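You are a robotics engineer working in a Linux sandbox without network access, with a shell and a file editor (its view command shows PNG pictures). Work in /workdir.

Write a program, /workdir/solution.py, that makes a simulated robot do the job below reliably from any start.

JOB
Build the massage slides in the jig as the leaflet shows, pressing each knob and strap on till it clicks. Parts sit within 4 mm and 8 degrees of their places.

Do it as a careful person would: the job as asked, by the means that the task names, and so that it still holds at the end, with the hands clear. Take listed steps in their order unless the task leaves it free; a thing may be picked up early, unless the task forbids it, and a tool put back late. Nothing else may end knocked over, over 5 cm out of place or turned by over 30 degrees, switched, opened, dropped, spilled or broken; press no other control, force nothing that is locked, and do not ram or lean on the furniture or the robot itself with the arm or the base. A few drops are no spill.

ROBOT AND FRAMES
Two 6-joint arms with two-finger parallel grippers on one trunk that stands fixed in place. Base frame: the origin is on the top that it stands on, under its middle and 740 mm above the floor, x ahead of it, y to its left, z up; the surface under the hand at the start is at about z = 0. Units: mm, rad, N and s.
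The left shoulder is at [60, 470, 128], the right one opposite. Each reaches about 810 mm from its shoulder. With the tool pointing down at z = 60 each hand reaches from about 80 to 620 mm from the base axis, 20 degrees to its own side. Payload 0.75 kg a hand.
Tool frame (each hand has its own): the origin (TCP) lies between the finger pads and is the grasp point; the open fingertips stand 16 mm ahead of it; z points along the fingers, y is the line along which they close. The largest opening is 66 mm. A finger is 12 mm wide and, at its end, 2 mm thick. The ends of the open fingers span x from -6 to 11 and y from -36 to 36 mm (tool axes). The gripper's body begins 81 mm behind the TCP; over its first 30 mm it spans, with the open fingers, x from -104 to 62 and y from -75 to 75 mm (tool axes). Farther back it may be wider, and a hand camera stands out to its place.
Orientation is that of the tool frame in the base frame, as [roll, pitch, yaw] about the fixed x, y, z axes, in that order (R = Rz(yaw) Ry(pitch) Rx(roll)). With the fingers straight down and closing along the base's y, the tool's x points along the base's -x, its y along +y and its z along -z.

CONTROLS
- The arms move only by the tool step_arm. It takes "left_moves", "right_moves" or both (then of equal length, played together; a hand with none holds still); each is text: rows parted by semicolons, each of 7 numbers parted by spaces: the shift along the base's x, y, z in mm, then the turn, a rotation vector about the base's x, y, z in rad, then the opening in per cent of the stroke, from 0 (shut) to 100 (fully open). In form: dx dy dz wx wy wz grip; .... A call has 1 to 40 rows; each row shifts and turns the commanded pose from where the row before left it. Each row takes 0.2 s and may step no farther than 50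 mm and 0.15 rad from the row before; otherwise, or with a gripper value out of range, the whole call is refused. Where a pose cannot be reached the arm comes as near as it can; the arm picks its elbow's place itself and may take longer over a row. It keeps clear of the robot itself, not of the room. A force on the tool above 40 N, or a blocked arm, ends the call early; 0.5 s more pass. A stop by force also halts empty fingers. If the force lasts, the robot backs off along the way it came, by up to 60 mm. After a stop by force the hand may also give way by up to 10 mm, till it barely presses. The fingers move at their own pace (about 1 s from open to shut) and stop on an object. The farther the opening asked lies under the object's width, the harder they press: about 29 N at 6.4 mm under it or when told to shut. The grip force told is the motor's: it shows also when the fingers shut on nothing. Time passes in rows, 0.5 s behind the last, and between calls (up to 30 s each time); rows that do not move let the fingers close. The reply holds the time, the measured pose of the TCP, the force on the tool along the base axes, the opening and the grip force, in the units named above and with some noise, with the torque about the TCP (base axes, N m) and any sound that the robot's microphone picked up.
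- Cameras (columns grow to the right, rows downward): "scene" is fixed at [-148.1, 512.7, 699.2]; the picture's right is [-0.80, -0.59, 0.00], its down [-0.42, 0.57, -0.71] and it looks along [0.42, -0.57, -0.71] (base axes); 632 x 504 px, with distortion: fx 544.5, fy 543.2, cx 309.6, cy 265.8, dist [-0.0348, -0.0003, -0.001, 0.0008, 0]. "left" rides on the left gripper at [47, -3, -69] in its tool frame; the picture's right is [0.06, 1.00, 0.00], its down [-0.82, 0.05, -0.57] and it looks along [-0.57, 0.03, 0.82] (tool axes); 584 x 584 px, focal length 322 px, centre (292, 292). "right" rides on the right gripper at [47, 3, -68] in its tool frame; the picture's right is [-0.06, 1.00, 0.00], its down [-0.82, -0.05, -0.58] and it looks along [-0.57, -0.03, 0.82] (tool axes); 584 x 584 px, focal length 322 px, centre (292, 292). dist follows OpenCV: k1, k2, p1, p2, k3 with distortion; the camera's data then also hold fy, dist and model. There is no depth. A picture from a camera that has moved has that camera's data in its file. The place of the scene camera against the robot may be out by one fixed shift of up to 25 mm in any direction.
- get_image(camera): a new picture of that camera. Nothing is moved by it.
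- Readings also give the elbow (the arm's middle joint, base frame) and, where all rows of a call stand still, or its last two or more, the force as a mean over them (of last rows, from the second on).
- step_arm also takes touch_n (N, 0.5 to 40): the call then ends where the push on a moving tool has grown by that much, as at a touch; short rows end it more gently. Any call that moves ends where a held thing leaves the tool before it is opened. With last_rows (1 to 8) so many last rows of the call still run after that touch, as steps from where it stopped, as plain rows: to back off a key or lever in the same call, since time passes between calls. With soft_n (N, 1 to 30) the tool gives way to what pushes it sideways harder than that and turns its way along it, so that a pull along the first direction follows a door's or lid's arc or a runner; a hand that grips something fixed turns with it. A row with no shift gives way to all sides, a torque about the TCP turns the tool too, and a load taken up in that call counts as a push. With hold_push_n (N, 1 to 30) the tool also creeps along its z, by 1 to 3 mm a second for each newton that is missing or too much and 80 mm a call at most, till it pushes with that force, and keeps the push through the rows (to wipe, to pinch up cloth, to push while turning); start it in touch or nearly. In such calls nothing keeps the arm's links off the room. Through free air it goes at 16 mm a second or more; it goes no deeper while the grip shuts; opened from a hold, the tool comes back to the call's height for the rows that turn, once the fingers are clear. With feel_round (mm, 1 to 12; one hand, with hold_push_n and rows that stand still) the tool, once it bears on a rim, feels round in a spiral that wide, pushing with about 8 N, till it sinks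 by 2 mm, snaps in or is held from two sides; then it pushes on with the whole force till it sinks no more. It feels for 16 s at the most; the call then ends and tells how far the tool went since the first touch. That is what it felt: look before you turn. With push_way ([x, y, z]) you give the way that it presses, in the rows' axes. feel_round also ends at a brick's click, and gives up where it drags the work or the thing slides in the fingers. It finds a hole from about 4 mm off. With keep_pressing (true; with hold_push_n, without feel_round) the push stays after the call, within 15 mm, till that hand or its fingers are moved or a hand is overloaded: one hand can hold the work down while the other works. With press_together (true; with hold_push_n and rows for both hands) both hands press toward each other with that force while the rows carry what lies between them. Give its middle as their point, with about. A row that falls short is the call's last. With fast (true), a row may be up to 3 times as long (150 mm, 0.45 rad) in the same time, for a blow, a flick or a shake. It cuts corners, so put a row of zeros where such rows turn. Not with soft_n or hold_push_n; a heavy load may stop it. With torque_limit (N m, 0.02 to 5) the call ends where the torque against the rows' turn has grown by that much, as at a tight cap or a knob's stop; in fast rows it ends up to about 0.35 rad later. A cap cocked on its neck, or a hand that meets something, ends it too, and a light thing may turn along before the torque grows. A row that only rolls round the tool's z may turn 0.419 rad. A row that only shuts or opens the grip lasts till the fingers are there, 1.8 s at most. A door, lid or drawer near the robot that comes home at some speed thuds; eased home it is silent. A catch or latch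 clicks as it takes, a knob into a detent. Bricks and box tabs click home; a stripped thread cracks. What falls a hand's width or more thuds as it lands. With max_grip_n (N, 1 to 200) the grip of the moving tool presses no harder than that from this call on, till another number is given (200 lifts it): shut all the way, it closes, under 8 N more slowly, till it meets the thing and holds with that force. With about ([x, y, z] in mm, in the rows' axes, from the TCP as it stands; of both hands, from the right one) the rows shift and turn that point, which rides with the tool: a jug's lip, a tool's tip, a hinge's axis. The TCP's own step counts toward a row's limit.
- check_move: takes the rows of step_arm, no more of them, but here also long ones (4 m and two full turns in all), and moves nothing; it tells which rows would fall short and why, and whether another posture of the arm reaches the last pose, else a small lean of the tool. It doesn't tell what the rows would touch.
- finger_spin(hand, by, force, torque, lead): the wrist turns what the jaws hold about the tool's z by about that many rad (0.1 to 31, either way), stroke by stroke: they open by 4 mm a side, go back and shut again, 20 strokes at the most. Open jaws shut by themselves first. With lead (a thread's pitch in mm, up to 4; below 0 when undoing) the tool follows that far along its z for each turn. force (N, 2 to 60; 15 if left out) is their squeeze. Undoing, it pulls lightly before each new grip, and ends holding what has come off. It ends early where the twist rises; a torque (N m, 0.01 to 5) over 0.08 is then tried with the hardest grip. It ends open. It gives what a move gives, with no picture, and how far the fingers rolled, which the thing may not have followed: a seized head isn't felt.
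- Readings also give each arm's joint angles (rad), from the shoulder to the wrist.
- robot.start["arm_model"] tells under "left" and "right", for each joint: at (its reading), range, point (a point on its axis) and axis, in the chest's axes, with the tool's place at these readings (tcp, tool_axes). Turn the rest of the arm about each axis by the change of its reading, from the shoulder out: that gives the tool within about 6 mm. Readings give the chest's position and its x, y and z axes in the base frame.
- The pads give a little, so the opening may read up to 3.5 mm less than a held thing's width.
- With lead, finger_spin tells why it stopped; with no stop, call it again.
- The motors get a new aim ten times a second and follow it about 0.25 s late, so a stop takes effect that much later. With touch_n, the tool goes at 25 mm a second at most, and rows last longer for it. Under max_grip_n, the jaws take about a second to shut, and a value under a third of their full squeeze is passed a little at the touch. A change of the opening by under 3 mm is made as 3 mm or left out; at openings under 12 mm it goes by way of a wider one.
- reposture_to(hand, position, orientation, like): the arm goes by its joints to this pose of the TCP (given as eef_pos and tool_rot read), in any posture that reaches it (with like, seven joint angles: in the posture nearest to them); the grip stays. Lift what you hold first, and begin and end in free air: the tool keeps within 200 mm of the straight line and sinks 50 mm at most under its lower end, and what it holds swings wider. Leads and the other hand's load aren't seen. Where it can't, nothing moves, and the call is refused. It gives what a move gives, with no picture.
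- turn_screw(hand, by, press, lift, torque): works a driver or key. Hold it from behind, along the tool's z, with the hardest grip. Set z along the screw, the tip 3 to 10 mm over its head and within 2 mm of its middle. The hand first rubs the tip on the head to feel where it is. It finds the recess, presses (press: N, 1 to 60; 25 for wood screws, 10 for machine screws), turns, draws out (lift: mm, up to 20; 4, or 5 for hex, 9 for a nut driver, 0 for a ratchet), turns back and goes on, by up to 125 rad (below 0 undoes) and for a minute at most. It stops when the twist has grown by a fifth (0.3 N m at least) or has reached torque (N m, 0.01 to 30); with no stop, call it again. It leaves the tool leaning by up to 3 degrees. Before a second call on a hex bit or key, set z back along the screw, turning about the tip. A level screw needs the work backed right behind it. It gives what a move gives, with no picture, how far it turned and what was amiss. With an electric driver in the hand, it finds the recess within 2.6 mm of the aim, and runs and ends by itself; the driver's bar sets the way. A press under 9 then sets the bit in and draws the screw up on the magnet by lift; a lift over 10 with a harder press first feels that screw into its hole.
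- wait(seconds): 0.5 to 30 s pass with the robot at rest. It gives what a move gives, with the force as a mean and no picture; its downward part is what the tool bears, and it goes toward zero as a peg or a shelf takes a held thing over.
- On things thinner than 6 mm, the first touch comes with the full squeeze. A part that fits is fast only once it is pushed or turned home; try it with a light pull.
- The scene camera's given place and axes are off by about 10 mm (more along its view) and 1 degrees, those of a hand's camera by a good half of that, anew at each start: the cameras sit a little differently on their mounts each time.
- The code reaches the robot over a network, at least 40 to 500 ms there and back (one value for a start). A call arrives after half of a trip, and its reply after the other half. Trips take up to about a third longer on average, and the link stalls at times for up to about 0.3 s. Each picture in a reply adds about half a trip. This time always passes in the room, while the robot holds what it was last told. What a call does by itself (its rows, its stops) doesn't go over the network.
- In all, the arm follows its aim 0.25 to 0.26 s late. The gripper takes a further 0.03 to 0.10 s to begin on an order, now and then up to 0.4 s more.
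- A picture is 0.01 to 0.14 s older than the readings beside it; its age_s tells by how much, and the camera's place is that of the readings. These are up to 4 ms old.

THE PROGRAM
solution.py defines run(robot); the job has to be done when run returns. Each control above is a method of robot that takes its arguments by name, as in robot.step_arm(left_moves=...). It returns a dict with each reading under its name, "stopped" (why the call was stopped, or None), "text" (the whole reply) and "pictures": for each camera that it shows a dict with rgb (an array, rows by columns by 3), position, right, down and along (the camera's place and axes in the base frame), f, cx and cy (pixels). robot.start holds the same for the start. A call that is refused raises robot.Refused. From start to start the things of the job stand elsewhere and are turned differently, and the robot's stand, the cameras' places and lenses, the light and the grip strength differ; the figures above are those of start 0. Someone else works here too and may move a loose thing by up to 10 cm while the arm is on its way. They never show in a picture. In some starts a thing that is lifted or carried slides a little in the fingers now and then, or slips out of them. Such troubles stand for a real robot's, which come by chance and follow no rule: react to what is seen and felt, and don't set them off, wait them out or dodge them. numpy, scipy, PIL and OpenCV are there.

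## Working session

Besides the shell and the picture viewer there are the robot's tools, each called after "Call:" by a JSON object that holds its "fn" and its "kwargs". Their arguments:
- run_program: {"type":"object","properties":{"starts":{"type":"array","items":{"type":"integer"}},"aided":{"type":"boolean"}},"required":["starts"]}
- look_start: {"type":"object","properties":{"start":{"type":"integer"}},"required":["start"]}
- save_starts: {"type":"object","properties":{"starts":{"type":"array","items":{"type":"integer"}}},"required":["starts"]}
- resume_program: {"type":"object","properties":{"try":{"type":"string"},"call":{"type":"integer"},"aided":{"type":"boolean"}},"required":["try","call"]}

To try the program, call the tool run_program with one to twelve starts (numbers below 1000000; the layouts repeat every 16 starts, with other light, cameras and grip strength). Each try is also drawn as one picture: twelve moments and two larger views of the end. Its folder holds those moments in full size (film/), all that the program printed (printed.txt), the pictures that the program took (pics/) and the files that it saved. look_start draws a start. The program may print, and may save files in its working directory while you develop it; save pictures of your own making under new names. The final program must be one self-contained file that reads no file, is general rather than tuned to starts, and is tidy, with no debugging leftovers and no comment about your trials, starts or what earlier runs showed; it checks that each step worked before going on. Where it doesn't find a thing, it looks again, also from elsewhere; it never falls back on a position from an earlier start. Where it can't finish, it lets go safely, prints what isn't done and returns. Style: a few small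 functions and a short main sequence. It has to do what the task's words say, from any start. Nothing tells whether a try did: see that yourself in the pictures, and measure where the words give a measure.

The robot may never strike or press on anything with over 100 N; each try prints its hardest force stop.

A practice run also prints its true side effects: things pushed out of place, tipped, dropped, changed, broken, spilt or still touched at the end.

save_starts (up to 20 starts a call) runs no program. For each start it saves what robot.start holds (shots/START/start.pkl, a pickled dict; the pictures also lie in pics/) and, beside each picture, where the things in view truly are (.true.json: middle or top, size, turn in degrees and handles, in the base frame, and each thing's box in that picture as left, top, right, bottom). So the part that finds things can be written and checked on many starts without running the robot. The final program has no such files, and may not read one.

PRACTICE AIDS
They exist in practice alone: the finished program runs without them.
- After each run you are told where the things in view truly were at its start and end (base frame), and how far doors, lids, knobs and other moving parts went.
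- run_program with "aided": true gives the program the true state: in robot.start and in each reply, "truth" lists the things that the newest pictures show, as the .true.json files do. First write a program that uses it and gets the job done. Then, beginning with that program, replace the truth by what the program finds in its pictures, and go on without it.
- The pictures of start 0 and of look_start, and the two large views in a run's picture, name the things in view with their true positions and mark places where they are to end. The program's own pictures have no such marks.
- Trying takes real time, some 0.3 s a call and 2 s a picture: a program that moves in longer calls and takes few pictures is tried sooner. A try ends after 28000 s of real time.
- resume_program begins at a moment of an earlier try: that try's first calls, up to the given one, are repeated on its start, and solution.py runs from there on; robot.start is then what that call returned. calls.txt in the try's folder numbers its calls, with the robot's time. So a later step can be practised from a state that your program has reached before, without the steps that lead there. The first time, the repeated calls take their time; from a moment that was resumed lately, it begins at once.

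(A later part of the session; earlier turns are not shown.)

```bash
cd /workdir; cat src/kin.py src/vis.py src/models.py
```

```text
import re
from collections import namedtuple
from contextlib import suppress
from copy import copy
from itertools import product

import cv2
import numpy as np
from scipy import ndimage, optimize
from scipy.spatial.transform import Rotation

# ---------------------------------------------------------------- geometry (all of it also takes stacks of poses)

X, Y, Z = range(3)


def rot(axis, angle):
    R = np.zeros(np.shape(angle) + (3, 3))
    i, j = (axis + 1) % 3, (axis + 2) % 3
    R[..., axis, axis] = 1
    R[..., i, i] = R[..., j, j] = np.cos(angle)
    R[..., j, i], R[..., i, j] = np.sin(angle), -np.sin(angle)
    return R


def turn(vec):
    return Rotation.from_rotvec(vec).as_matrix()


def turn_of(R):
    return Rotation.from_matrix(R).as_rotvec()


def frame(p=(0, 0, 0), R=np.eye(3)):
    T = np.zeros(np.broadcast_shapes(np.shape(p)[:-1], np.shape(R)[:-2]) + (4, 4))
    T[..., :3, :3], T[..., :3, 3], T[..., 3, 3] = R, p, 1
    return T


def inv(T):
    return np.linalg.inv(T)


def apply(T, pts):
    return np.asarray(pts, float) @ np.swapaxes(T[..., :3, :3], -1, -2) + (T[:3, 3] if T.ndim == 2 else T[..., None, :3, 3])


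def nudge(x):
    return frame(x[..., :3], turn(x[..., 3:]))


def gap(A, B):
    """The shift and turn that lead from pose A to pose B, in A's axes."""
    D = inv(A) @ B
    return np.concatenate([D[..., :3, 3], turn_of(D[..., :3, :3])], -1)


def raised(T, height):
    return frame((0, 0, height)) @ T


def yaw_of(T):
    return np.arctan2(T[..., 1, 0], T[..., 0, 0])


def norm(v):
    return np.linalg.norm(v, axis=-1)


def tool_down(yaw, lean=0.0):
    """Fingers down; the camera looks toward `yaw`; a positive lean swings it toward the vertical."""
    return rot(Z, yaw) @ rot(Y, lean) @ np.diag([-1.0, 1.0, -1.0])


# ---------------------------------------------------------------- arm kinematics

UPPER_ARM, FOREARM, HAND = 305.9, 300.0, 199.7
SHOULDER = {'left': np.array([60.0, 470.0, 128.0]), 'right': np.array([60.0, -470.0, 128.0])}
WRIST_TO_TOOL = np.array([[0, 0, 1.0], [0, 1.0, 0], [-1.0, 0, 0]])


def forward(side, q):
    """Tool pose for joints (waist, upper-arm rise, elbow bend, forearm roll, wrist bend, wrist roll)."""
    upper = rot(Z, q[..., 0]) @ rot(Y, -q[..., 1])
    fore = upper @ rot(Y, q[..., 2])
    hand = fore @ rot(X, q[..., 3]) @ rot(Y, q[..., 4]) @ rot(X, q[..., 5])
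    return frame(SHOULDER[side] + UPPER_ARM * upper[..., 0] + FOREARM * fore[..., 0] + HAND * hand[..., 0],
                 hand @ WRIST_TO_TOOL)


def inverse(side, T):
    """Joints for a tool pose, with the elbow up; for a pose that is too far, those of the straight arm."""
    hand = T[..., :3, :3] @ WRIST_TO_TOOL.T
    d = T[..., :3, 3] - HAND * hand[..., 0] - SHOULDER[side]
    c = np.clip((norm(d) ** 2 - UPPER_ARM ** 2 - FOREARM ** 2) / (2 * UPPER_ARM * FOREARM), -1, 1)
    waist, bend = np.arctan2(d[..., 1], d[..., 0]), np.arccos(c)
    rise = np.arctan2(d[..., 2], norm(d[..., :2])) + np.arctan2(FOREARM * np.sin(bend), UPPER_ARM + FOREARM * c)
    W = rot(Y, rise - bend) @ rot(Z, -waist) @ hand
    return np.stack([waist, rise, bend, np.arctan2(W[..., 1, 0], -W[..., 2, 0]),
                     np.arccos(np.clip(W[..., 0, 0], -1, 1)), np.arctan2(W[..., 0, 1], W[..., 0, 2])], -1)


# ---------------------------------------------------------------- pictures and model fitting

BRIGHT, DARK, WARM = (1 / 3, 1 / 3, 1 / 3), (-1 / 3, -1 / 3, -1 / 3), (1, 0, -1)
ANY_CHANGE = np.eye(3) - 0.2
TONES = {       # conditions on a pixel's shares of red, green and blue, on its brightness and on that around it
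    'tan': lambda r, g, b, v, around: [(r - b - 0.27) / 0.1, (g - 0.75) / 0.08, (r - g - 0.05) / 0.05],
    'dark': lambda r, g, b, v, around: [(85 - v) / 20, (0.35 - abs(r - b)) / 0.1],
    'red': lambda r, g, b, v, around: [(r - g - 0.6) / 0.2, (0.25 - g + b) / 0.1],
    'green': lambda r, g, b, v, around: [(g - r - 0.3) / 0.15],
    'white': lambda r, g, b, v, around: [(0.04 - b + r) / 0.04, (0.2 - r + b) / 0.05, (v - 120) / 25, (v - around) / 4],
    'tray': lambda r, g, b, v, around: [(b - r - 0.06) / 0.04, (0.4 - b + r) / 0.1, (v - 75) / 15, (175 - v) / 15]}
Fit = namedtuple('Fit', 'pose share count weight shot')


class Shot:
    """A hand camera's picture, balanced so that the table looks grey, with the camera's pose in the base frame."""

    def __init__(self, pic, arm, q):
        self.arm, self.q, self.opening, self.raw = arm, q, arm.opening, pic['rgb']
        self.f, self.centre = pic['f'], np.array([pic['cx'], pic['cy']]) - 0.5
        self.develop()

    def develop(self):
        """Apply what is known by now about the arm and its camera."""
        self.tool = self.arm.true_pose(self.q)
        self.pose = self.tool @ self.arm.mount
        self.free = np.ones(self.raw.shape[:2], np.uint8)
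        for s in (-1, 1):
            corners = self.pixels(self.tool, finger_points(self.opening, s)).astype(np.int32)
            cv2.fillConvexPoly(self.free, cv2.convexHull(corners), 0)
        self.free = cv2.erode(self.free, np.ones((7, 7), np.uint8), borderValue=0)
        self.rgb = self.raw / np.float32(self.arm.white)
        self.rgb *= 185 / np.percentile(self.rgb[self.free > 0][::7].mean(1), 80)

    def without(self, shapes, tones=()):
        """The same picture with some (solid, pose) and some tones left out."""
        other = copy(self)
        masks = [solid.mask(self, T) for solid, T in shapes] + [self.tone(name) > 0 for name in tones]
        hidden = sum(masks, np.zeros_like(self.free))
        other.free = self.free * (cv2.dilate(hidden, np.ones((7, 7), np.uint8)) == 0)
        return other

    def tone(self, name):
        """How far each pixel is of that tone, from -1 to 1; 0 where the fingers are in the way."""
        rgb = cv2.GaussianBlur(self.rgb, (0, 0), 1.0)
        v = rgb.mean(2)
        around = ndimage.uniform_filter(v, int(28 * self.f / self.pose[2, 3]))
        conditions = TONES[name](*np.moveaxis(rgb, 2, 0) / (v + 8), v, around)
        return (np.clip(np.min(conditions, 0), -1, 1) * self.free).astype(np.float32)

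    def pixels(self, T, pts):
        """Pixels of points given in the frame T."""
        p = apply(inv(self.pose) @ T, pts)
        return np.clip(p[..., :2] / np.maximum(p[..., 2:], 1.0) * self.f + self.centre, -3e3, 3e3)

    def at(self, image, uv, border=cv2.BORDER_REPLICATE):
        uv = uv.astype(np.float32)
        return cv2.remap(image, uv[..., 0], uv[..., 1], cv2.INTER_LINEAR, borderMode=border)

    def sees(self, uv):
        u, v = np.moveaxis(np.rint(uv).astype(int).clip(0, np.array(self.free.shape[::-1]) - 1), -1, 0)
        return self.free[v, u] > 0

    def on_plane(self, uv, z):
        ray = self.pose[:3, :3] @ np.r_[(np.asarray(uv) - self.centre) / self.f, 1]
        return self.pose[:3, 3] + ray * (z - self.pose[2, 3]) / min(ray[2], -1e-3)

    def from_above(self, image, z, xs, ys):
        """The image as it would lie on the level z, on a grid of x (rows) and y (columns)."""
        pts = np.stack(np.broadcast_arrays(xs[:, None], ys[None], z), -1)
        return self.at(image, self.pixels(np.eye(4), pts), cv2.BORDER_CONSTANT)


class Solid:
    """A closed surface, given as a grid of points that wraps round in both directions."""

    def __init__(self, grid, spacing=2.5):
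        self.grid = g = np.asarray(grid, float)
        self.quads = np.stack([g, np.roll(g, -1, 0), np.roll(g, (-1, -1), (0, 1)), np.roll(g, -1, 1)], 2)
        self.normals = np.cross(self.quads[:, :, 2] - self.quads[:, :, 0], self.quads[:, :, 3] - self.quads[:, :, 1])
        self.spacing = spacing

    def mask(self, shot, T):
        mask = np.zeros(shot.free.shape, np.uint8)
        ahead = (apply(inv(shot.pose) @ T, self.quads)[..., 2] > 20).any(2)
        for quad in (shot.pixels(T, self.quads[ahead & (norm(self.normals) > 1e-6)]) * 8).astype(np.int32):
            cv2.fillConvexPoly(mask, quad, 1, shift=3)
        return mask

    def contour(self, shot, T):
        """Points and tangents of the outline as seen, running so that the inside is on the first side."""
        eye = (inv(T) @ shot.pose)[:3, 3]
        front = ((eye - self.quads.mean(2)) * self.normals).sum(2) > 1e-9
        a, b = [], []
        for axis in (0, 1):
            edge = front != np.roll(front, 1, axis)
            a.append(self.grid[edge])
            b.append(np.roll(self.grid, -1, 1 - axis)[edge])
        a, b = np.vstack(a), np.vstack(b)
        pts, tangents = along_segments(a, b, self.spacing)
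        uv, normal = image_normals(shot, T, pts, tangents)
        mask = self.mask(shot, T)
        first, second = (shot.at(mask, (uv + s * normal)[None])[0] > 0 for s in (-2, 2))
        keep = first != second
        return pts[keep], (tangents * np.where(first, 1, -1)[:, None])[keep]


def along_segments(a, b, spacing):
    count = np.ceil(np.linalg.norm(b - a, axis=1) / spacing - 0.05).astype(int)
    i = np.repeat(np.arange(len(a)), count)
    t = (np.arange(len(i)) - np.repeat(np.cumsum(count) - count, count) + 0.5) / count[i]
    d = (b - a)[i]
    return a[i] + t[:, None] * d, d / np.linalg.norm(d, axis=1)[:, None]


def along_loop(loop, spacing):
    return along_segments(loop, np.roll(loop, -1, 0), spacing)


def image_normals(shot, T, pts, tangents):
    """Pixels and unit normals; the normals point outward for a loop that runs anticlockwise as seen."""
    uv = shot.pixels(T, pts)
    d = shot.pixels(T, pts + 0.1 * tangents) - uv
    return uv, np.c_[-d[:, 1], d[:, 0]] / (np.linalg.norm(d, axis=1)[:, None] + 1e-9)


def find_marks(shot, T, pts, tangents, weights, is_line, reach):
    """Look across each model point for a dark line, or for an edge where the weighted colour falls outward.

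    With a matrix of weights, any change of colour counts as an edge."""
    uv, normal = image_normals(shot, T, pts, tangents)
    seen = shot.sees(uv - 3 * normal) & shot.sees(uv + 3 * normal)
    pts, uv, normal = pts[seen], uv[seen], normal[seen]
    if not len(pts):
        return pts, uv, normal, np.zeros(0, bool)
    step = np.arange(-reach - 4, reach + 4.1, 0.5)
    line = uv[:, None] + step[None, :, None] * normal[:, None]
    side = (normal[:, ::-1] * [1, -1])[:, None]
    rgb = sum(shot.at(shot.rgb, line + k * side) for k in (-1, 0, 1)) / 3
    level = ndimage.maximum_filter1d(rgb.mean(2), 11, axis=1) + 10
    tone = rgb @ np.float32(weights)
    slope = ndimage.gaussian_filter1d(tone, 2.0, axis=1, order=2 if is_line else 1)
    signal = (norm(slope) if slope.ndim == 3 else slope if is_line else -slope) / level
    if is_line:
        before, after = (np.roll(tone, k, 1) - tone for k in (-6, 6))
        signal *= ndimage.maximum_filter1d(np.minimum(before, after) > 0.35 * np.maximum(before, after), 3, axis=1)
    weak = 0.0015 if is_line else 0.008
    signal = (signal * shot.sees(line))[:, 7:-7]
    i = np.clip((signal * (1 - 0.4 * (step[7:-7] / reach) ** 2)).argmax(1), 1, signal.shape[1] - 2)
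    rows = np.arange(len(pts))
    for _ in range(2):
        i = np.clip(i + np.sign(signal[rows, i + 1] - signal[rows, i - 1]).astype(int)
                    * (np.maximum(signal[rows, i + 1], signal[rows, i - 1]) > signal[rows, i]), 1, signal.shape[1] - 2)
    a, b, c = (signal[rows, i + k] for k in (-1, 0, 1))
    shift = step[7:-7][i] + 0.25 * np.clip((a - c) / np.minimum(a - 2 * b + c, -1e-9), -1, 1)
    return pts, uv + shift[:, None] * normal, normal, (b >= a) & (b >= c) & (b > weak)


def fit(shot, T, marks, leeway, reaches, axes=np.eye(3)):
    """Refine the pose T of a model. `leeway` holds the spread allowed in shift along and turn about `axes`.

    Gives the pose, the share of the visible marks that agree with it, how many do, and how firmly they fix it."""
    start = T
    root = np.kron(np.eye(2), T[:3, :3].T @ axes) / leeway
    stiff = root @ root.T
    for reach in reaches:
        found = [find_marks(shot, T, *m, reach) for m in marks(shot, T) if len(m[0])]
        if sum(f[3].sum() for f in found) < 6:
            return Fit(start, 0.0, 0, None, shot)
        pts, goal, normal, ok = (np.concatenate(x) for x in zip(*found))
        for scale in reach * np.array([0.6, 0.35, 0.2, 0.15]):
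            C = inv(shot.pose) @ T
            p = apply(C, pts)
            miss = ((goal - shot.pixels(T, pts)) * normal).sum(1)
            g = np.c_[normal, -(normal * p[:, :2]).sum(1) / p[:, 2]] * shot.f / p[:, 2:] @ C[:3, :3]
            J = np.c_[g, np.cross(pts, g)]
            w = ok / (1 + (miss / (scale + 0.2)) ** 2) ** 2 / (1 + reach / 4) ** 2
            weight = J.T @ (w[:, None] * J) + stiff
            T = T @ nudge(np.linalg.solve(weight, J.T @ (w * miss) - stiff @ gap(start, T)))
    good = ok & (abs(miss) < np.maximum(1.2, 0.7 * shot.f / p[:, 2]))
    return Fit(T, good.mean(), int(good.sum()), weight, shot)


def search(shots, probes, near, spread, yaws, cell, count=1):
    """Slide and turn a pattern over the table. `probes` holds (tone, points on one level, weight).

    Gives the best few (score, pose); a pattern that is wholly in view and right scores 1."""
    half = int(max(norm(pts[:, :2]).max() for _, pts, _ in probes) / cell) + 1
    steps = cell * np.arange(-half - spread // cell, half + spread // cell + 1)
    tones = {name: [np.dstack([s.tone(name), s.free]) for s in shots] for name in {p[0] for p in probes}}
    views = [sum(s.from_above(tone, pts[0, 2], near[0] + steps, near[1] + steps) for s, tone in zip(shots, tones[name]))
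             for name, pts, _ in probes]
    views = [view[..., 0] / np.maximum(view[..., 1], 1) for view in views]
    scores = np.zeros((len(yaws), len(steps) - 2 * half, len(steps) - 2 * half), np.float32)
    for (k, yaw), (view, (_, pts, weight)) in product(enumerate(yaws), zip(views, probes)):
        kernel = np.zeros((2 * half + 1,) * 2, np.float32)
        np.add.at(kernel, tuple((np.rint(pts @ rot(Z, yaw).T / cell).astype(int) + half).T[:2]), weight / len(pts))
        scores[k] += cv2.matchTemplate(view, kernel, cv2.TM_CCORR)
    scores /= sum(abs(p[2]) for p in probes)
    best, found = scores.max(0), []
    for _ in range(count):
        i, j = np.unravel_index(best.argmax(), best.shape)
        place = (near[0] + steps[half + i], near[1] + steps[half + j], 0)
        found.append((float(best[i, j]), frame(place, rot(Z, yaws[scores[:, i, j].argmax()]))))
        best[np.hypot(*np.ogrid[-i:len(best) - i, -j:len(best) - j]) < half] = -1
    return found


# ---------------------------------------------------------------- the parts

MIRROR = {'right': 1, 'left': -1}

# A right sole, seen from above with the toe toward +y; its origin lies in its top face.
SOLE_HEIGHT = 22.0
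PEGS = [(0, -94.5, 'red'), (0, -58.5, 'green'), (-4, -24.5, 'white'), (4, 8.5, 'green'),
        (-17, 42.5, 'red'), (17, 42.5, 'green'), (-16, 83.5, 'red'), (18, 79.5, 'white')]
RING_RADIUS = {'red': 13.86, 'green': 11.6, 'white': 9.86}
SLOT_X, SLOT_Y, SLOT_HALF = 36.45, 40.5, (2.47, 20.45)
SEAM = np.array([
    (0, -118.5), (9.9, -117.9), (19, -113.9), (24.8, -105.9), (28, -96.4), (28.9, -86.5), (28.2, -76.5),
    (27.2, -66.6), (26.5, -56.6), (26.1, -46.6), (27.1, -36.7), (28.3, -26.8), (29.7, -16.9), (32, -7.2),
    (34.9, 2.4), (37.9, 11.9), (41, 21.4), (42.6, 31.3), (42.9, 41.2), (43.1, 51.2), (42.6, 61.2), (41.4, 71.1),
    (39.4, 80.9), (36.3, 90.4), (31.5, 99.2), (25.2, 106.9), (17.3, 112.9), (8, 116.4), (-1.9, 117.4),
    (-11.9, 116.8), (-21.3, 113.6), (-29.3, 107.7), (-35.3, 99.7), (-39.3, 90.6), (-41.7, 80.9), (-42.9, 71),
    (-43.4, 61), (-43.2, 51), (-42.8, 41), (-42.1, 31.1), (-40.2, 21.3), (-36.9, 11.9), (-33.6, 2.5), (-30.3, -7),
    (-27.9, -16.7), (-26.6, -26.6), (-25.8, -36.5), (-25.1, -46.5), (-25.6, -56.5), (-26.7, -66.4),
    (-27.9, -76.3), (-28.4, -86.3), (-27.7, -96.3), (-24.7, -105.8), (-19, -113.8), (-9.9, -117.8)])

SOLE_BLOCKS = np.array([((-x, heel, -SOLE_HEIGHT), (x, toe, 0))
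                        for x, heel, toe in ((20, -121, 121), (32, -108, 108), (39, -5, 98), (46, 12, 88))])


def sole_loop(foot, grow=0.0, z=0.0):
    """The printed seam of a sole, anticlockwise, moved outward by `grow`."""
    p = (SEAM * [MIRROR[foot], 1])[::MIRROR[foot]]
    d = np.roll(p, -1, 0) - np.roll(p, 1, 0)
    p = p + grow * d[:, ::-1] * [1, -1] / np.linalg.norm(d, axis=1)[:, None]
    return np.c_[p, np.full(len(p), z)]


def box_loop(x, y, half, z=0.0):
    return np.array([(x + a * half[0], y + b * half[1], z) for a, b in ((-1, -1), (1, -1), (1, 1), (-1, 1))])


def circle(x, y, radius, count=28):
    a = np.arange(count) * 2 * np.pi / count
    return (np.c_[x + radius * np.cos(a), y + radius * np.sin(a), 0 * a], np.c_[-np.sin(a), np.cos(a), 0 * a])


def joined(parts):
    return tuple(np.vstack(x) for x in zip(*parts))


def moved(pts, x=0.0, y=0.0, z=0.0):
    return np.asarray(pts, float) + (x, y, z)


# The jig; its origin lies in the middle of the board's top, and its axes are those of the soles in it.
JIG_HEIGHT, JIG_HALF, POCKET_X = 10.0, (124.6, 134.0), 55.4
RIMS = [Solid([moved(sole_loop(foot, grow, z), POCKET_X * MIRROR[foot])
               for grow, z in ((4.2, 0), (4.2, 6.6), (10.2, 6.6), (10.2, 0))], 5) for foot in MIRROR]

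JIG_BLOCKS = [((-125, -135, -JIG_HEIGHT), (125, 135, 0))] + [
    SOLE_BLOCKS[i] * (1, 1, 0) + ((s * POCKET_X - 7, -7, 0), (s * POCKET_X + 7, 7, 6.6)) for s in (-1, 1) for i in range(4)]


def both_pockets(grow, z):
    return np.vstack([moved(sole_loop(foot, grow, z), POCKET_X * MIRROR[foot]) for foot in MIRROR])


JIG_PROBES = [('dark', both_pockets(7.2, 15), 2), ('dark', both_pockets(-8, 10), -1), ('tan', both_pockets(-12, 10), 1),
              ('tan', along_loop(box_loop(0, 0, (140, 150)), 10)[0], -1)]


def far_side(shot, T, pts, tangents):
    far = np.cross(pts - (inv(T) @ shot.pose)[:3, 3], tangents)[:, 2] > 0
    return pts[far], tangents[far]


def jig_marks(shot, T, rough=False):
    board = far_side(shot, T, *along_loop(box_loop(0, -0.6, JIG_HALF), 8))
    return [(*rim.contour(shot, T), DARK, False) for rim in RIMS] + [(*board, WARM, False)]


# The leaflet stands on its lower edge and leans back; its origin lies under the middle of that edge.
LEAFLET_FACE = frame(R=rot(X, np.radians(60)))
LEAFLET_PROBES = [('tan', apply(LEAFLET_FACE, [(x + dx, up, 0) for x in xs for dx in dxs]), weight)
                  for up, xs, dxs, weight in ((70, (-150, -50, 50, 150), (-25, -10, 10, 25), 1),
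                                              (200, (-150, -50, 50, 150), (-25, -10, 10, 25), 1),
                                              (70, (-200, -100, 0, 100, 200, -250, 250), (0,), -0.8),
                                              (200, (-200, -100, 0, 100, 200, -250, 250), (0,), -0.8),
                                              (140, (-150, -50, 50, 150), (-25, 0, 25), -0.4))]


def leaflet_marks(shot, T):
    a = [(x, 14, 0) for x in range(-200, 201, 100)] + [(-200, up, 0) for up in (14, 144, 275)]
    b = [(x, 275, 0) for x in range(-200, 201, 100)] + [(200, up, 0) for up in (14, 144, 275)]
    return [(*along_segments(apply(LEAFLET_FACE, a), apply(LEAFLET_FACE, b), 8), BRIGHT, True)]
```

```bash
cd /workdir; cat src/arm.py src/calib.py src/plan.py
```

```text
# ---------------------------------------------------------------- the arms

FULL_OPENING = 66.0
JOINT_LOW = np.array([-1.58, 0.25, 0.3, -2.9, 0.3, -2.93])      # the waist is counted outward, away from the trunk
JOINT_HIGH = np.array([2.9, 3.0, 2.8, 2.9, 2.1, 2.93])
JOINT_STIFFNESS = 1000 * np.array([150.0, 350, 450, 60, 80, 60])


class Trouble(Exception):
    """A step did not work."""


def persist(action, *arguments):
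    """Try an action with one argument after the other, until it goes without trouble."""
    for argument in arguments[:-1]:
        with suppress(Trouble):
            return action(argument)
    return action(arguments[-1])


def pose_in(reply, side):
    roll, pitch, yaw = reply[side + '_tool_rot']
    return frame(reply[side + '_eef_pos'], rot(Z, yaw) @ rot(Y, pitch) @ rot(X, roll))


def camera_in(pic):
    u, _, v = np.linalg.svd(np.array([pic['right'], pic['down'], pic['along']]).T)
    return frame(pic['position'], u @ v)


def finger_points(opening, s):
    """Corners of one finger in the tool frame: its tip first, then points along its long edges."""
    p = np.array([(8.1, 0, 16), (-1.7, 0, 16), (8.1, 1.5, 16), (-15.9, 3.9, -24), (14, 15.1, -14),
                  (-24, 6, -47), (19, 5.5, -40), (20, 29, -44), (-24, 60, -47), (17, 45, -30)], float)
    return (p + [0, opening / 2, 0]) * [1, s, 1]


def finger_marks(opening):
    edges = []
    for s in (-1, 1):
        near, far, outer, far_base, outer_base = finger_points(opening, s)[:5]
        a, b = np.array([far_base, far, outer]), np.array([far, near, outer + 0.6 * (outer_base - outer)])
        edges.append(along_segments(*(b, a)[::s], 1.0))
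    return lambda shot, T: [(*joined(edges), DARK, False)]


class Arm:
    """One arm. Poses given to it and taken from it are true ones: the errors of its readings are allowed for."""

    def __init__(self, robot, side):
        self.robot, self.side = robot, side
        self.errors = np.zeros(12)      # six joint offsets, then a shift and turn of the tool
        self.shoulder_way = 0.0         # the direction in which the shoulder last turned
        self.sightings, self.sounds, self.white, self.grip = [], [], np.ones(3), FULL_OPENING
        self.read(robot.start)
        self.take_aim()
        self.mount = self.stated_mount = inv(pose_in(robot.start, side)) @ camera_in(robot.start['pictures'][side])

    def listen(self, reply):
        """Note the sounds of parts that snap on or pop off."""
        self.sounds += re.findall(r'\b(snap|pop)\b', reply['text'])

    def read(self, reply):
        self.listen(reply)
        self.reply = reply
        self.q = inverse(self.side, pose_in(reply, self.side))
        self.opening = reply[self.side + '_grip_width']
        self.force = np.array(reply[self.side + '_contact_force'])

    def take_aim(self):
        """Make the pose that was last read the commanded one, which is not known at the start and after a stop."""
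        self.aim, self.sag = self.q.copy(), np.zeros(6)
        position, orientation, like = (self.reply[self.side + key] for key in ('_eef_pos', '_tool_rot', '_joint angles'))
        try:
            self.read(self.robot.reposture_to(hand=self.side, position=position, orientation=orientation, like=like))
            self.adrift = False
        except self.robot.Refused:
            self.adrift = True

    @property
    def bears(self):
        return self.force[2] > 12

    def true_pose(self, q, errors=None):
        errors = self.errors if errors is None else errors
        return forward(self.side, q + errors[:6]) @ nudge(errors[6:])

    @property
    def pose(self):
        return self.true_pose(self.q)

    def joints(self, T):
        """Joint readings that put the tool at T."""
        return inverse(self.side, T @ inv(nudge(self.errors[6:]))) - self.errors[:6]

    def slack(self, T):
        """How far the joints stay from their limits at T; below 0 it is out of reach."""
        q = self.joints(T) * (-MIRROR[self.side], 1, 1, 1, 1, 1)
        return np.minimum(q - JOINT_LOW, JOINT_HIGH - q).min(-1)

    def resting_band(self, q):
        """Middle and half width of the range in which each joint comes to rest, counted from its aim."""
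        lever = (UPPER_ARM * np.cos(q[1]) + FOREARM * np.cos(q[1] - q[2])) / 1000
        middle = np.array([0, 0.009 - 0.067 * lever, 0.002, 0, 0, 0])
        half = np.array([0.0015, 0.001 + 0.04 * lever, 0.005, 0.0015, 0.003, 0.0015])
        return middle + self.sag, half

    def send(self, aims, hold=1, **options):
        """Command a series of joint aims, by rows that keep within the robot's limits. False if it was stopped."""
        grip = 100 * self.grip / FULL_OPENING
        rows, last = [], self.aim
        for aim in aims:
            a, b = forward(self.side, last), forward(self.side, aim)
            n = int(max(norm(b[:3, 3] - a[:3, 3]) / 30, abs(aim - last).sum() / 0.14, abs(aim - last)[:3].sum() / 0.07)) + 1
            for b in forward(self.side, np.linspace(last, aim, n + 1)[1:]):
                rows.append([*(b[:3, 3] - a[:3, 3]), *turn_of(b[:3, :3] @ a[:3, :3].T), grip])
                a = b
            last = aim
        rows += [[0] * 6 + [grip]] * hold
        self.aim = last
        for i in range(0, len(rows), 40):
            text = '; '.join(' '.join('%.6f' % v for v in row) for row in rows[i:i + 40])
            reply = self.robot.step_arm(**{self.side + '_moves': text}, **options)
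            JOINTS(self, reply, aims, len(rows), options)
            self.read(reply)
            if reply['stopped'] or options or 'out of reach' in reply['text']:
                self.aim, self.adrift = self.q.copy(), True
                if not reply['stopped']:
                    self.take_aim()
                return False
        return True

    def follow(self, path, learn=True):
        """Run through joint positions, aiming past each by what gravity and friction will hold back."""
        aims, last, aim = [], self.q, self.aim
        for q in path:
            middle, half = self.resting_band(q)
            way = np.where(abs(q - last) > 0.0007, np.sign(q - last), 0)
            aim = np.where(way != 0, q - middle + way * half, np.clip(aim, q - middle - half, q - middle + half))
            aims.append(aim)
            last, self.shoulder_way = q, way[1] or self.shoulder_way
        done = self.send(aims)
        if done and learn and not self.bears:
            self.sag += 0.8 * np.where(way != 0, self.q - last, 0).clip(-0.02, 0.02)
        return done

    def steer(self, T, point=(2.5, 0, 16)):
        """Joints for a small move to T. The shoulder has the most friction: rather than turn it back or by very
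        little, the tool is tilted slightly about a point of its own."""
        def tilted(angle):
            about = frame(apply(T, point), rot(Z, q[0]))
            return self.joints(about @ frame(R=rot(Y, angle)) @ inv(about) @ T)

        q = self.joints(T)
        if abs(q[1] - self.q[1]) > 0.015 or (q[1] - self.q[1]) * self.shoulder_way > 0.004:
            return q
        angle = 0.01 * (self.q[1] - q[1]) / (tilted(0.01)[1] - q[1])
        return tilted(angle) if abs(angle) < 0.02 else q

    def line(self, A, B, step=20):
        """Joint positions on the straight way from A to B."""
        shift, swing = B[:3, 3] - A[:3, 3], turn_of(B[:3, :3] @ A[:3, :3].T)
        t = np.linspace(0, 1, int(max(norm(shift) / step, norm(swing) / 0.1)) + 2)[1:, None]
        return self.joints(frame(A[:3, 3] + shift * t, turn(swing * t) @ A[:3, :3]))

    def arc(self, A, B):
        """Joint positions on an even way of the joints from A to B, with the tool kept from dipping."""
        a, b = self.joints(A), self.joints(B)
        q = np.linspace(a, b, int(max(abs(b - a).sum() / 0.13, abs(b - a)[:3].sum() / 0.06)) + 2)[1:]
        T = self.true_pose(q)
        T[:, 2, 3] = np.linspace(A[2, 3], B[2, 3], len(q) + 1)[1:]
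        return np.where(self.slack(T)[:, None] > 0, self.joints(T), q)

    def run(self, path, within):
        """Follow a path and settle at its end, or on whatever the hand comes down on just before."""
        goal = self.true_pose(path[-1])
        if self.slack(goal) < -0.08:
            raise Trouble('the %s arm cannot reach its goal' % self.side)
        for _ in range(7):
            if not self.follow(path):
                raise Trouble('the %s arm was stopped' % self.side)
            if self.bears:
                LOG('   bears', self.force, gap(self.pose, goal))
                return self.relax()
            if norm(gap(self.pose, goal)[:3]) <= within:
                return
            path = [self.steer(goal)]

    def move(self, T, within=4.0):
        self.run(self.line(self.pose, T), within)

    def push(self, force):
        """Press down harder by that force, by aiming each joint as far as it will give."""
        lever = (forward(self.side, self.q + 1e-4 * np.eye(6)) - forward(self.side, self.q))[:, 2, 3] / 1e-4
        return self.send([self.aim - force * lever / JOINT_STIFFNESS], hold=2)

    def relax(self):
        """Stop pressing, and stay in place."""
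        self.follow([self.q], learn=False)

        self.grip = opening
        self.send([], hold=4)

    def look(self):
        reply = self.robot.get_image(camera=self.side)
        self.listen(reply)
        pic = reply['pictures'][self.side]
        return Shot(pic, self, inverse(self.side, camera_in(pic) @ inv(self.stated_mount)))

    def learn_camera(self, shots):
        """Find where the camera sits against the open fingers, and what the table's colour looks like to it."""
        pixels = np.vstack([s.raw[:200:4, ::4].reshape(-1, 3) for s in shots]).astype(float)
        level = pixels.mean(1)
        table = (np.ptp(pixels, axis=1) < 0.3 * level) & (level > 0.75 * np.percentile(level, 90))
        self.white = np.median(pixels[table], 0) / 180
        shot = shots[0]
        shot.rgb, shot.free[3:-3, 3:-3] = np.max([s.rgb for s in shots], 0), 1
        found = fit(shot, shot.tool, finger_marks(shot.opening), [10] * 3 + [0.008] * 3, (60, 45, 45, 30, 20, 10, 5, 3, 2))
        if found.share < 0.7:
            raise Trouble('the %s camera does not show its fingers' % self.side)
        self.mount = inv(found.pose) @ shot.pose
        for shot in shots:
            shot.develop()


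# ---------------------------------------------------------------- what the readings are out by

ERROR_SPREAD = np.array([0.03] * 6 + [1.0] * 3 + [0.008] * 3)
Sighting = namedtuple('Sighting', 'q seen weight level')


def note(shot, kind, T, level=np.nan):
    """Keep a good fit for the calibration: of the jig, or of a loose flat thing whose height `level` is known."""
    found = fit(shot, T, kind.marks, [15] * 3 + [0.06] * 3, (4, 3, 2))
    if found.share > 0.7 and found.count > 170:
        blur = 4 * inv(found.weight) + np.diag([0.5] * 3 + [0.003] * 3) ** 2
        shot.arm.sightings.append(Sighting(shot.q, inv(shot.pose) @ found.pose, blur, level))


def calibrate(arms, jig):
    """Set the arms' errors so that all sightings agree. Gives the jig's pose."""
    sets = []
    for arm in arms:
        if arm.sightings:
            q, seen, blur, level = map(np.array, zip(*arm.sightings))
            loose = np.isfinite(level)
            blur[loose] += np.diag([1e6, 1e6, 0, 0, 0, 1e3])
            sets.append((arm, q, arm.mount @ seen, np.linalg.cholesky(inv(blur)), loose, np.where(loose, level, 0)))

    def jig_at(x):
        return frame((x[0], x[1], JIG_HEIGHT), rot(Z, x[2]))

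    def misfit(x):
        out = []
        for (arm, q, seen, weight, loose, level), errors in zip(sets, x[3:].reshape(-1, 12)):
            T = arm.true_pose(q, errors) @ seen
            flat = frame(np.c_[T[:, :2, 3], level], rot(Z, yaw_of(T)))
            out += [np.einsum('ni,nij->nj', gap(T, np.where(loose[:, None, None], flat, jig_at(x))), weight).ravel(),
                    errors / ERROR_SPREAD]
        return np.concatenate(out)

    start = np.r_[jig[:2, 3], yaw_of(jig), np.ravel([s[0].errors for s in sets])]
    x = optimize.least_squares(misfit, start, loss='soft_l1', f_scale=2.0, x_scale='jac', max_nfev=25).x
    for (arm, *_), errors in zip(sets, x[3:].reshape(-1, 12)):
        arm.errors = errors
    LOG('  calibration', len(misfit(x)) // 6, abs(misfit(x)).max(), misfit(x).std())
    return jig_at(x)


# ---------------------------------------------------------------- keeping clear of things

def box(T, low, high):
    return inv(T @ frame(np.add(low, high) / 2)), np.subtract(high, low) / 2


TABLE = box(frame(), (-900, -1500, -100), (1500, 1500, 0))
ROBOT = [box(frame(), (-55, -55, 0), (55, 55, 900))] + [
    box(frame(SHOULDER[side] * (1, 1, 0), rot(Z, a)), (-103, -43, 0), (103, 43, 140))
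    for side in SHOULDER for a in np.radians([0, 45, 90, 135])]


def hand_balls(opening):
    """The hand as balls: x, y, z in the tool frame, and radius."""
    y = opening / 2
    half = [(3, y + 2, 13, 3), (3, y + 6, 0, 8), (0, y + 12, -20, 14), (0, y + 20, -50, 22), (0, 55, -100, 25),
            (40, 30, -100, 22), (-84, 12, -105, 25)]
    return np.array(half + [(x, -y, z, r) for x, y, z, r in half] +
                    [(50, 0, -80, 14), (-45, 0, -100, 25), (-60, 0, -145, 40), (0, 0, -150, 45), (0, 0, -205, 48)])


def distance(pts, boxes):
    """Signed distance from points to the nearest box."""
    nearest = np.inf
    for B, half in boxes:
        d = abs(apply(B, pts)) - half
        nearest = np.minimum(nearest, norm(np.maximum(d, 0)) + np.minimum(d.max(-1), 0))
    return nearest


def clearance(T, balls, boxes):
    return (distance(apply(T, balls[:, :3]), boxes) - balls[:, 3]).min(-1)


def route(arm, goal, balls, boxes):
    """The shortest way of the joints to a pose that keeps well clear, rising and drawing in as far as needed."""
    def drawn_back(T):
        inward = (SHOULDER[arm.side] - T[:3, 3]) * (1, 1, 0)
        reach = norm(inward)
        return [frame(inward / reach * min(d, max(0, reach - 260)) + (0, 0, min(up, max(0, 330 - T[2, 3])))) @ T
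                for d, up in ((0, 0), (0, 40), (20, 90), (80, 30), (90, 140), (180, 230))]

    def cost(path):
        T = arm.true_pose(path)
        steps = norm(np.diff(T[:, :3, 3], axis=0, prepend=here[None, :3, 3])) + 5
        tight = np.maximum(0, 22 - clearance(T, balls, boxes + ROBOT)) / 5
        return (steps * (1 + tight ** 2 + 3000 * np.maximum(0, -arm.slack(T)))).sum()

    here = arm.pose
    return min((np.vstack([arm.line(here, a), arm.arc(a, b), arm.line(b, goal)])
                for a, b in product(drawn_back(here), drawn_back(goal))), key=cost)


def viewpoints(arm, point, distances, boxes):
    """The poses that the arm can take from which its camera sees a point well, and how far each leans."""
    yaw, lean, away = np.array(list(product(np.radians(np.arange(-180, 180, 15)), np.radians(np.arange(-50, 21, 10)),
                                            distances))).T
    T = frame(point, tool_down(yaw, lean)) @ frame(-arm.mount[:3, 3] - away[:, None] * (-0.27, 0, 0.96))
    good = (arm.slack(T) > 0.06) & (clearance(T, hand_balls(FULL_OPENING), boxes + ROBOT) > 35)
    return T[good], abs(lean[good])


# ---------------------------------------------------------------- choosing arm, grip and way

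BACK = frame((0, 0, -50))
Hop = namedtuple('Hop', 'arm grip local target last cost')


def grip_costs(arm, kind, poses, boxes, failures):
    """For each pose of a part and each grip: the cost of the best of the grip's symmetric forms, and which that is.

    In the first pose, where the part lies now, a cramped grip will do. After failures, chance has a say."""
    T = poses[:, None, None] @ kind.symmetries @ np.array([grip.pose for grip in kind.grips])[:, None]
    q = arm.joints(T)
    slack = np.min([arm.slack(P) for P in (T, T @ BACK, raised(T, 45))], 0)
    cost = np.where(slack > 0, 0.2 * abs(q[..., 5]) + 0.5 * abs(q[..., 3]) + 10 * np.maximum(0, 0.15 - slack), np.inf)
    cost += min(failures, 5) * np.random.default_rng(failures).random(cost.shape[1:])
    for i, grip in enumerate(kind.grips):
        cost[:, i][T[:, i, :, 2, 2] > -grip.steep] = np.inf
        reached = np.isfinite(cost[:, i])
        tools = np.stack([T[:, i][reached], T[:, i][reached] @ BACK])
        room, own = (clearance(tools, hand_balls(grip.opening), b).min(0) for b in (boxes, ROBOT))
        tight = np.maximum(0, 2 - room) + 20 * (room < -2) + np.maximum(0, 15 - own) / 2
        least_room = np.where(reached.nonzero()[0] == 0, -15, -2)
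        cost[:, i][reached] += np.where((room > least_room) & (own > -12), grip.cost + tight, np.inf)
    return cost.min(2), cost.argmin(2)


def first_hop(arms, kind, poses, boxes, failures, direct=True):
    """The first move on the cheapest way of a part from the first pose to the second; the others are possible stops."""
    cost, form = (np.hstack(x) for x in zip(*(grip_costs(arm, kind, poses, boxes, failures) for arm in arms)))
    cost[2:] += np.maximum(0, 70 - clearance(poses[2:], np.array(kind.balls, float), boxes[1:] + ROBOT))[:, None] / 80
    to_go = np.where([grip.final for _ in arms for grip in kind.grips], cost[1], np.inf)
    target = np.ones(len(to_go), int)
    for by_choice in (True, True, True, direct) if len(poses) > 2 else ():
        by_stop = cost[2:] + (cost[2:] + to_go).min(1, keepdims=True) + 5
        as_before = by_choice & (to_go <= by_stop.min(0))
        target, to_go = np.where(as_before, target, by_stop.argmin(0) + 2), np.where(as_before, to_go, by_stop.min(0))
    best = (cost[0] + to_go).argmin()
    LOG('  plan', kind.name, len(poses), 'cost', cost[0, best], to_go[best], 'grip', divmod(best, len(kind.grips)), 'to', target[best], poses[target[best]][:3, 3], np.degrees(yaw_of(poses[target[best]])))
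    if np.isfinite(cost[0, best] + to_go[best]):
        arm, grip = arms[best // len(kind.grips)], kind.grips[best % len(kind.grips)]
        here, there = kind.symmetries[form[[0, target[best]], best]]
        return Hop(arm, grip, here @ grip.pose, poses[target[best]] @ there @ inv(here), target[best] == 1,
                   cost[0, best] + to_go[best])
```

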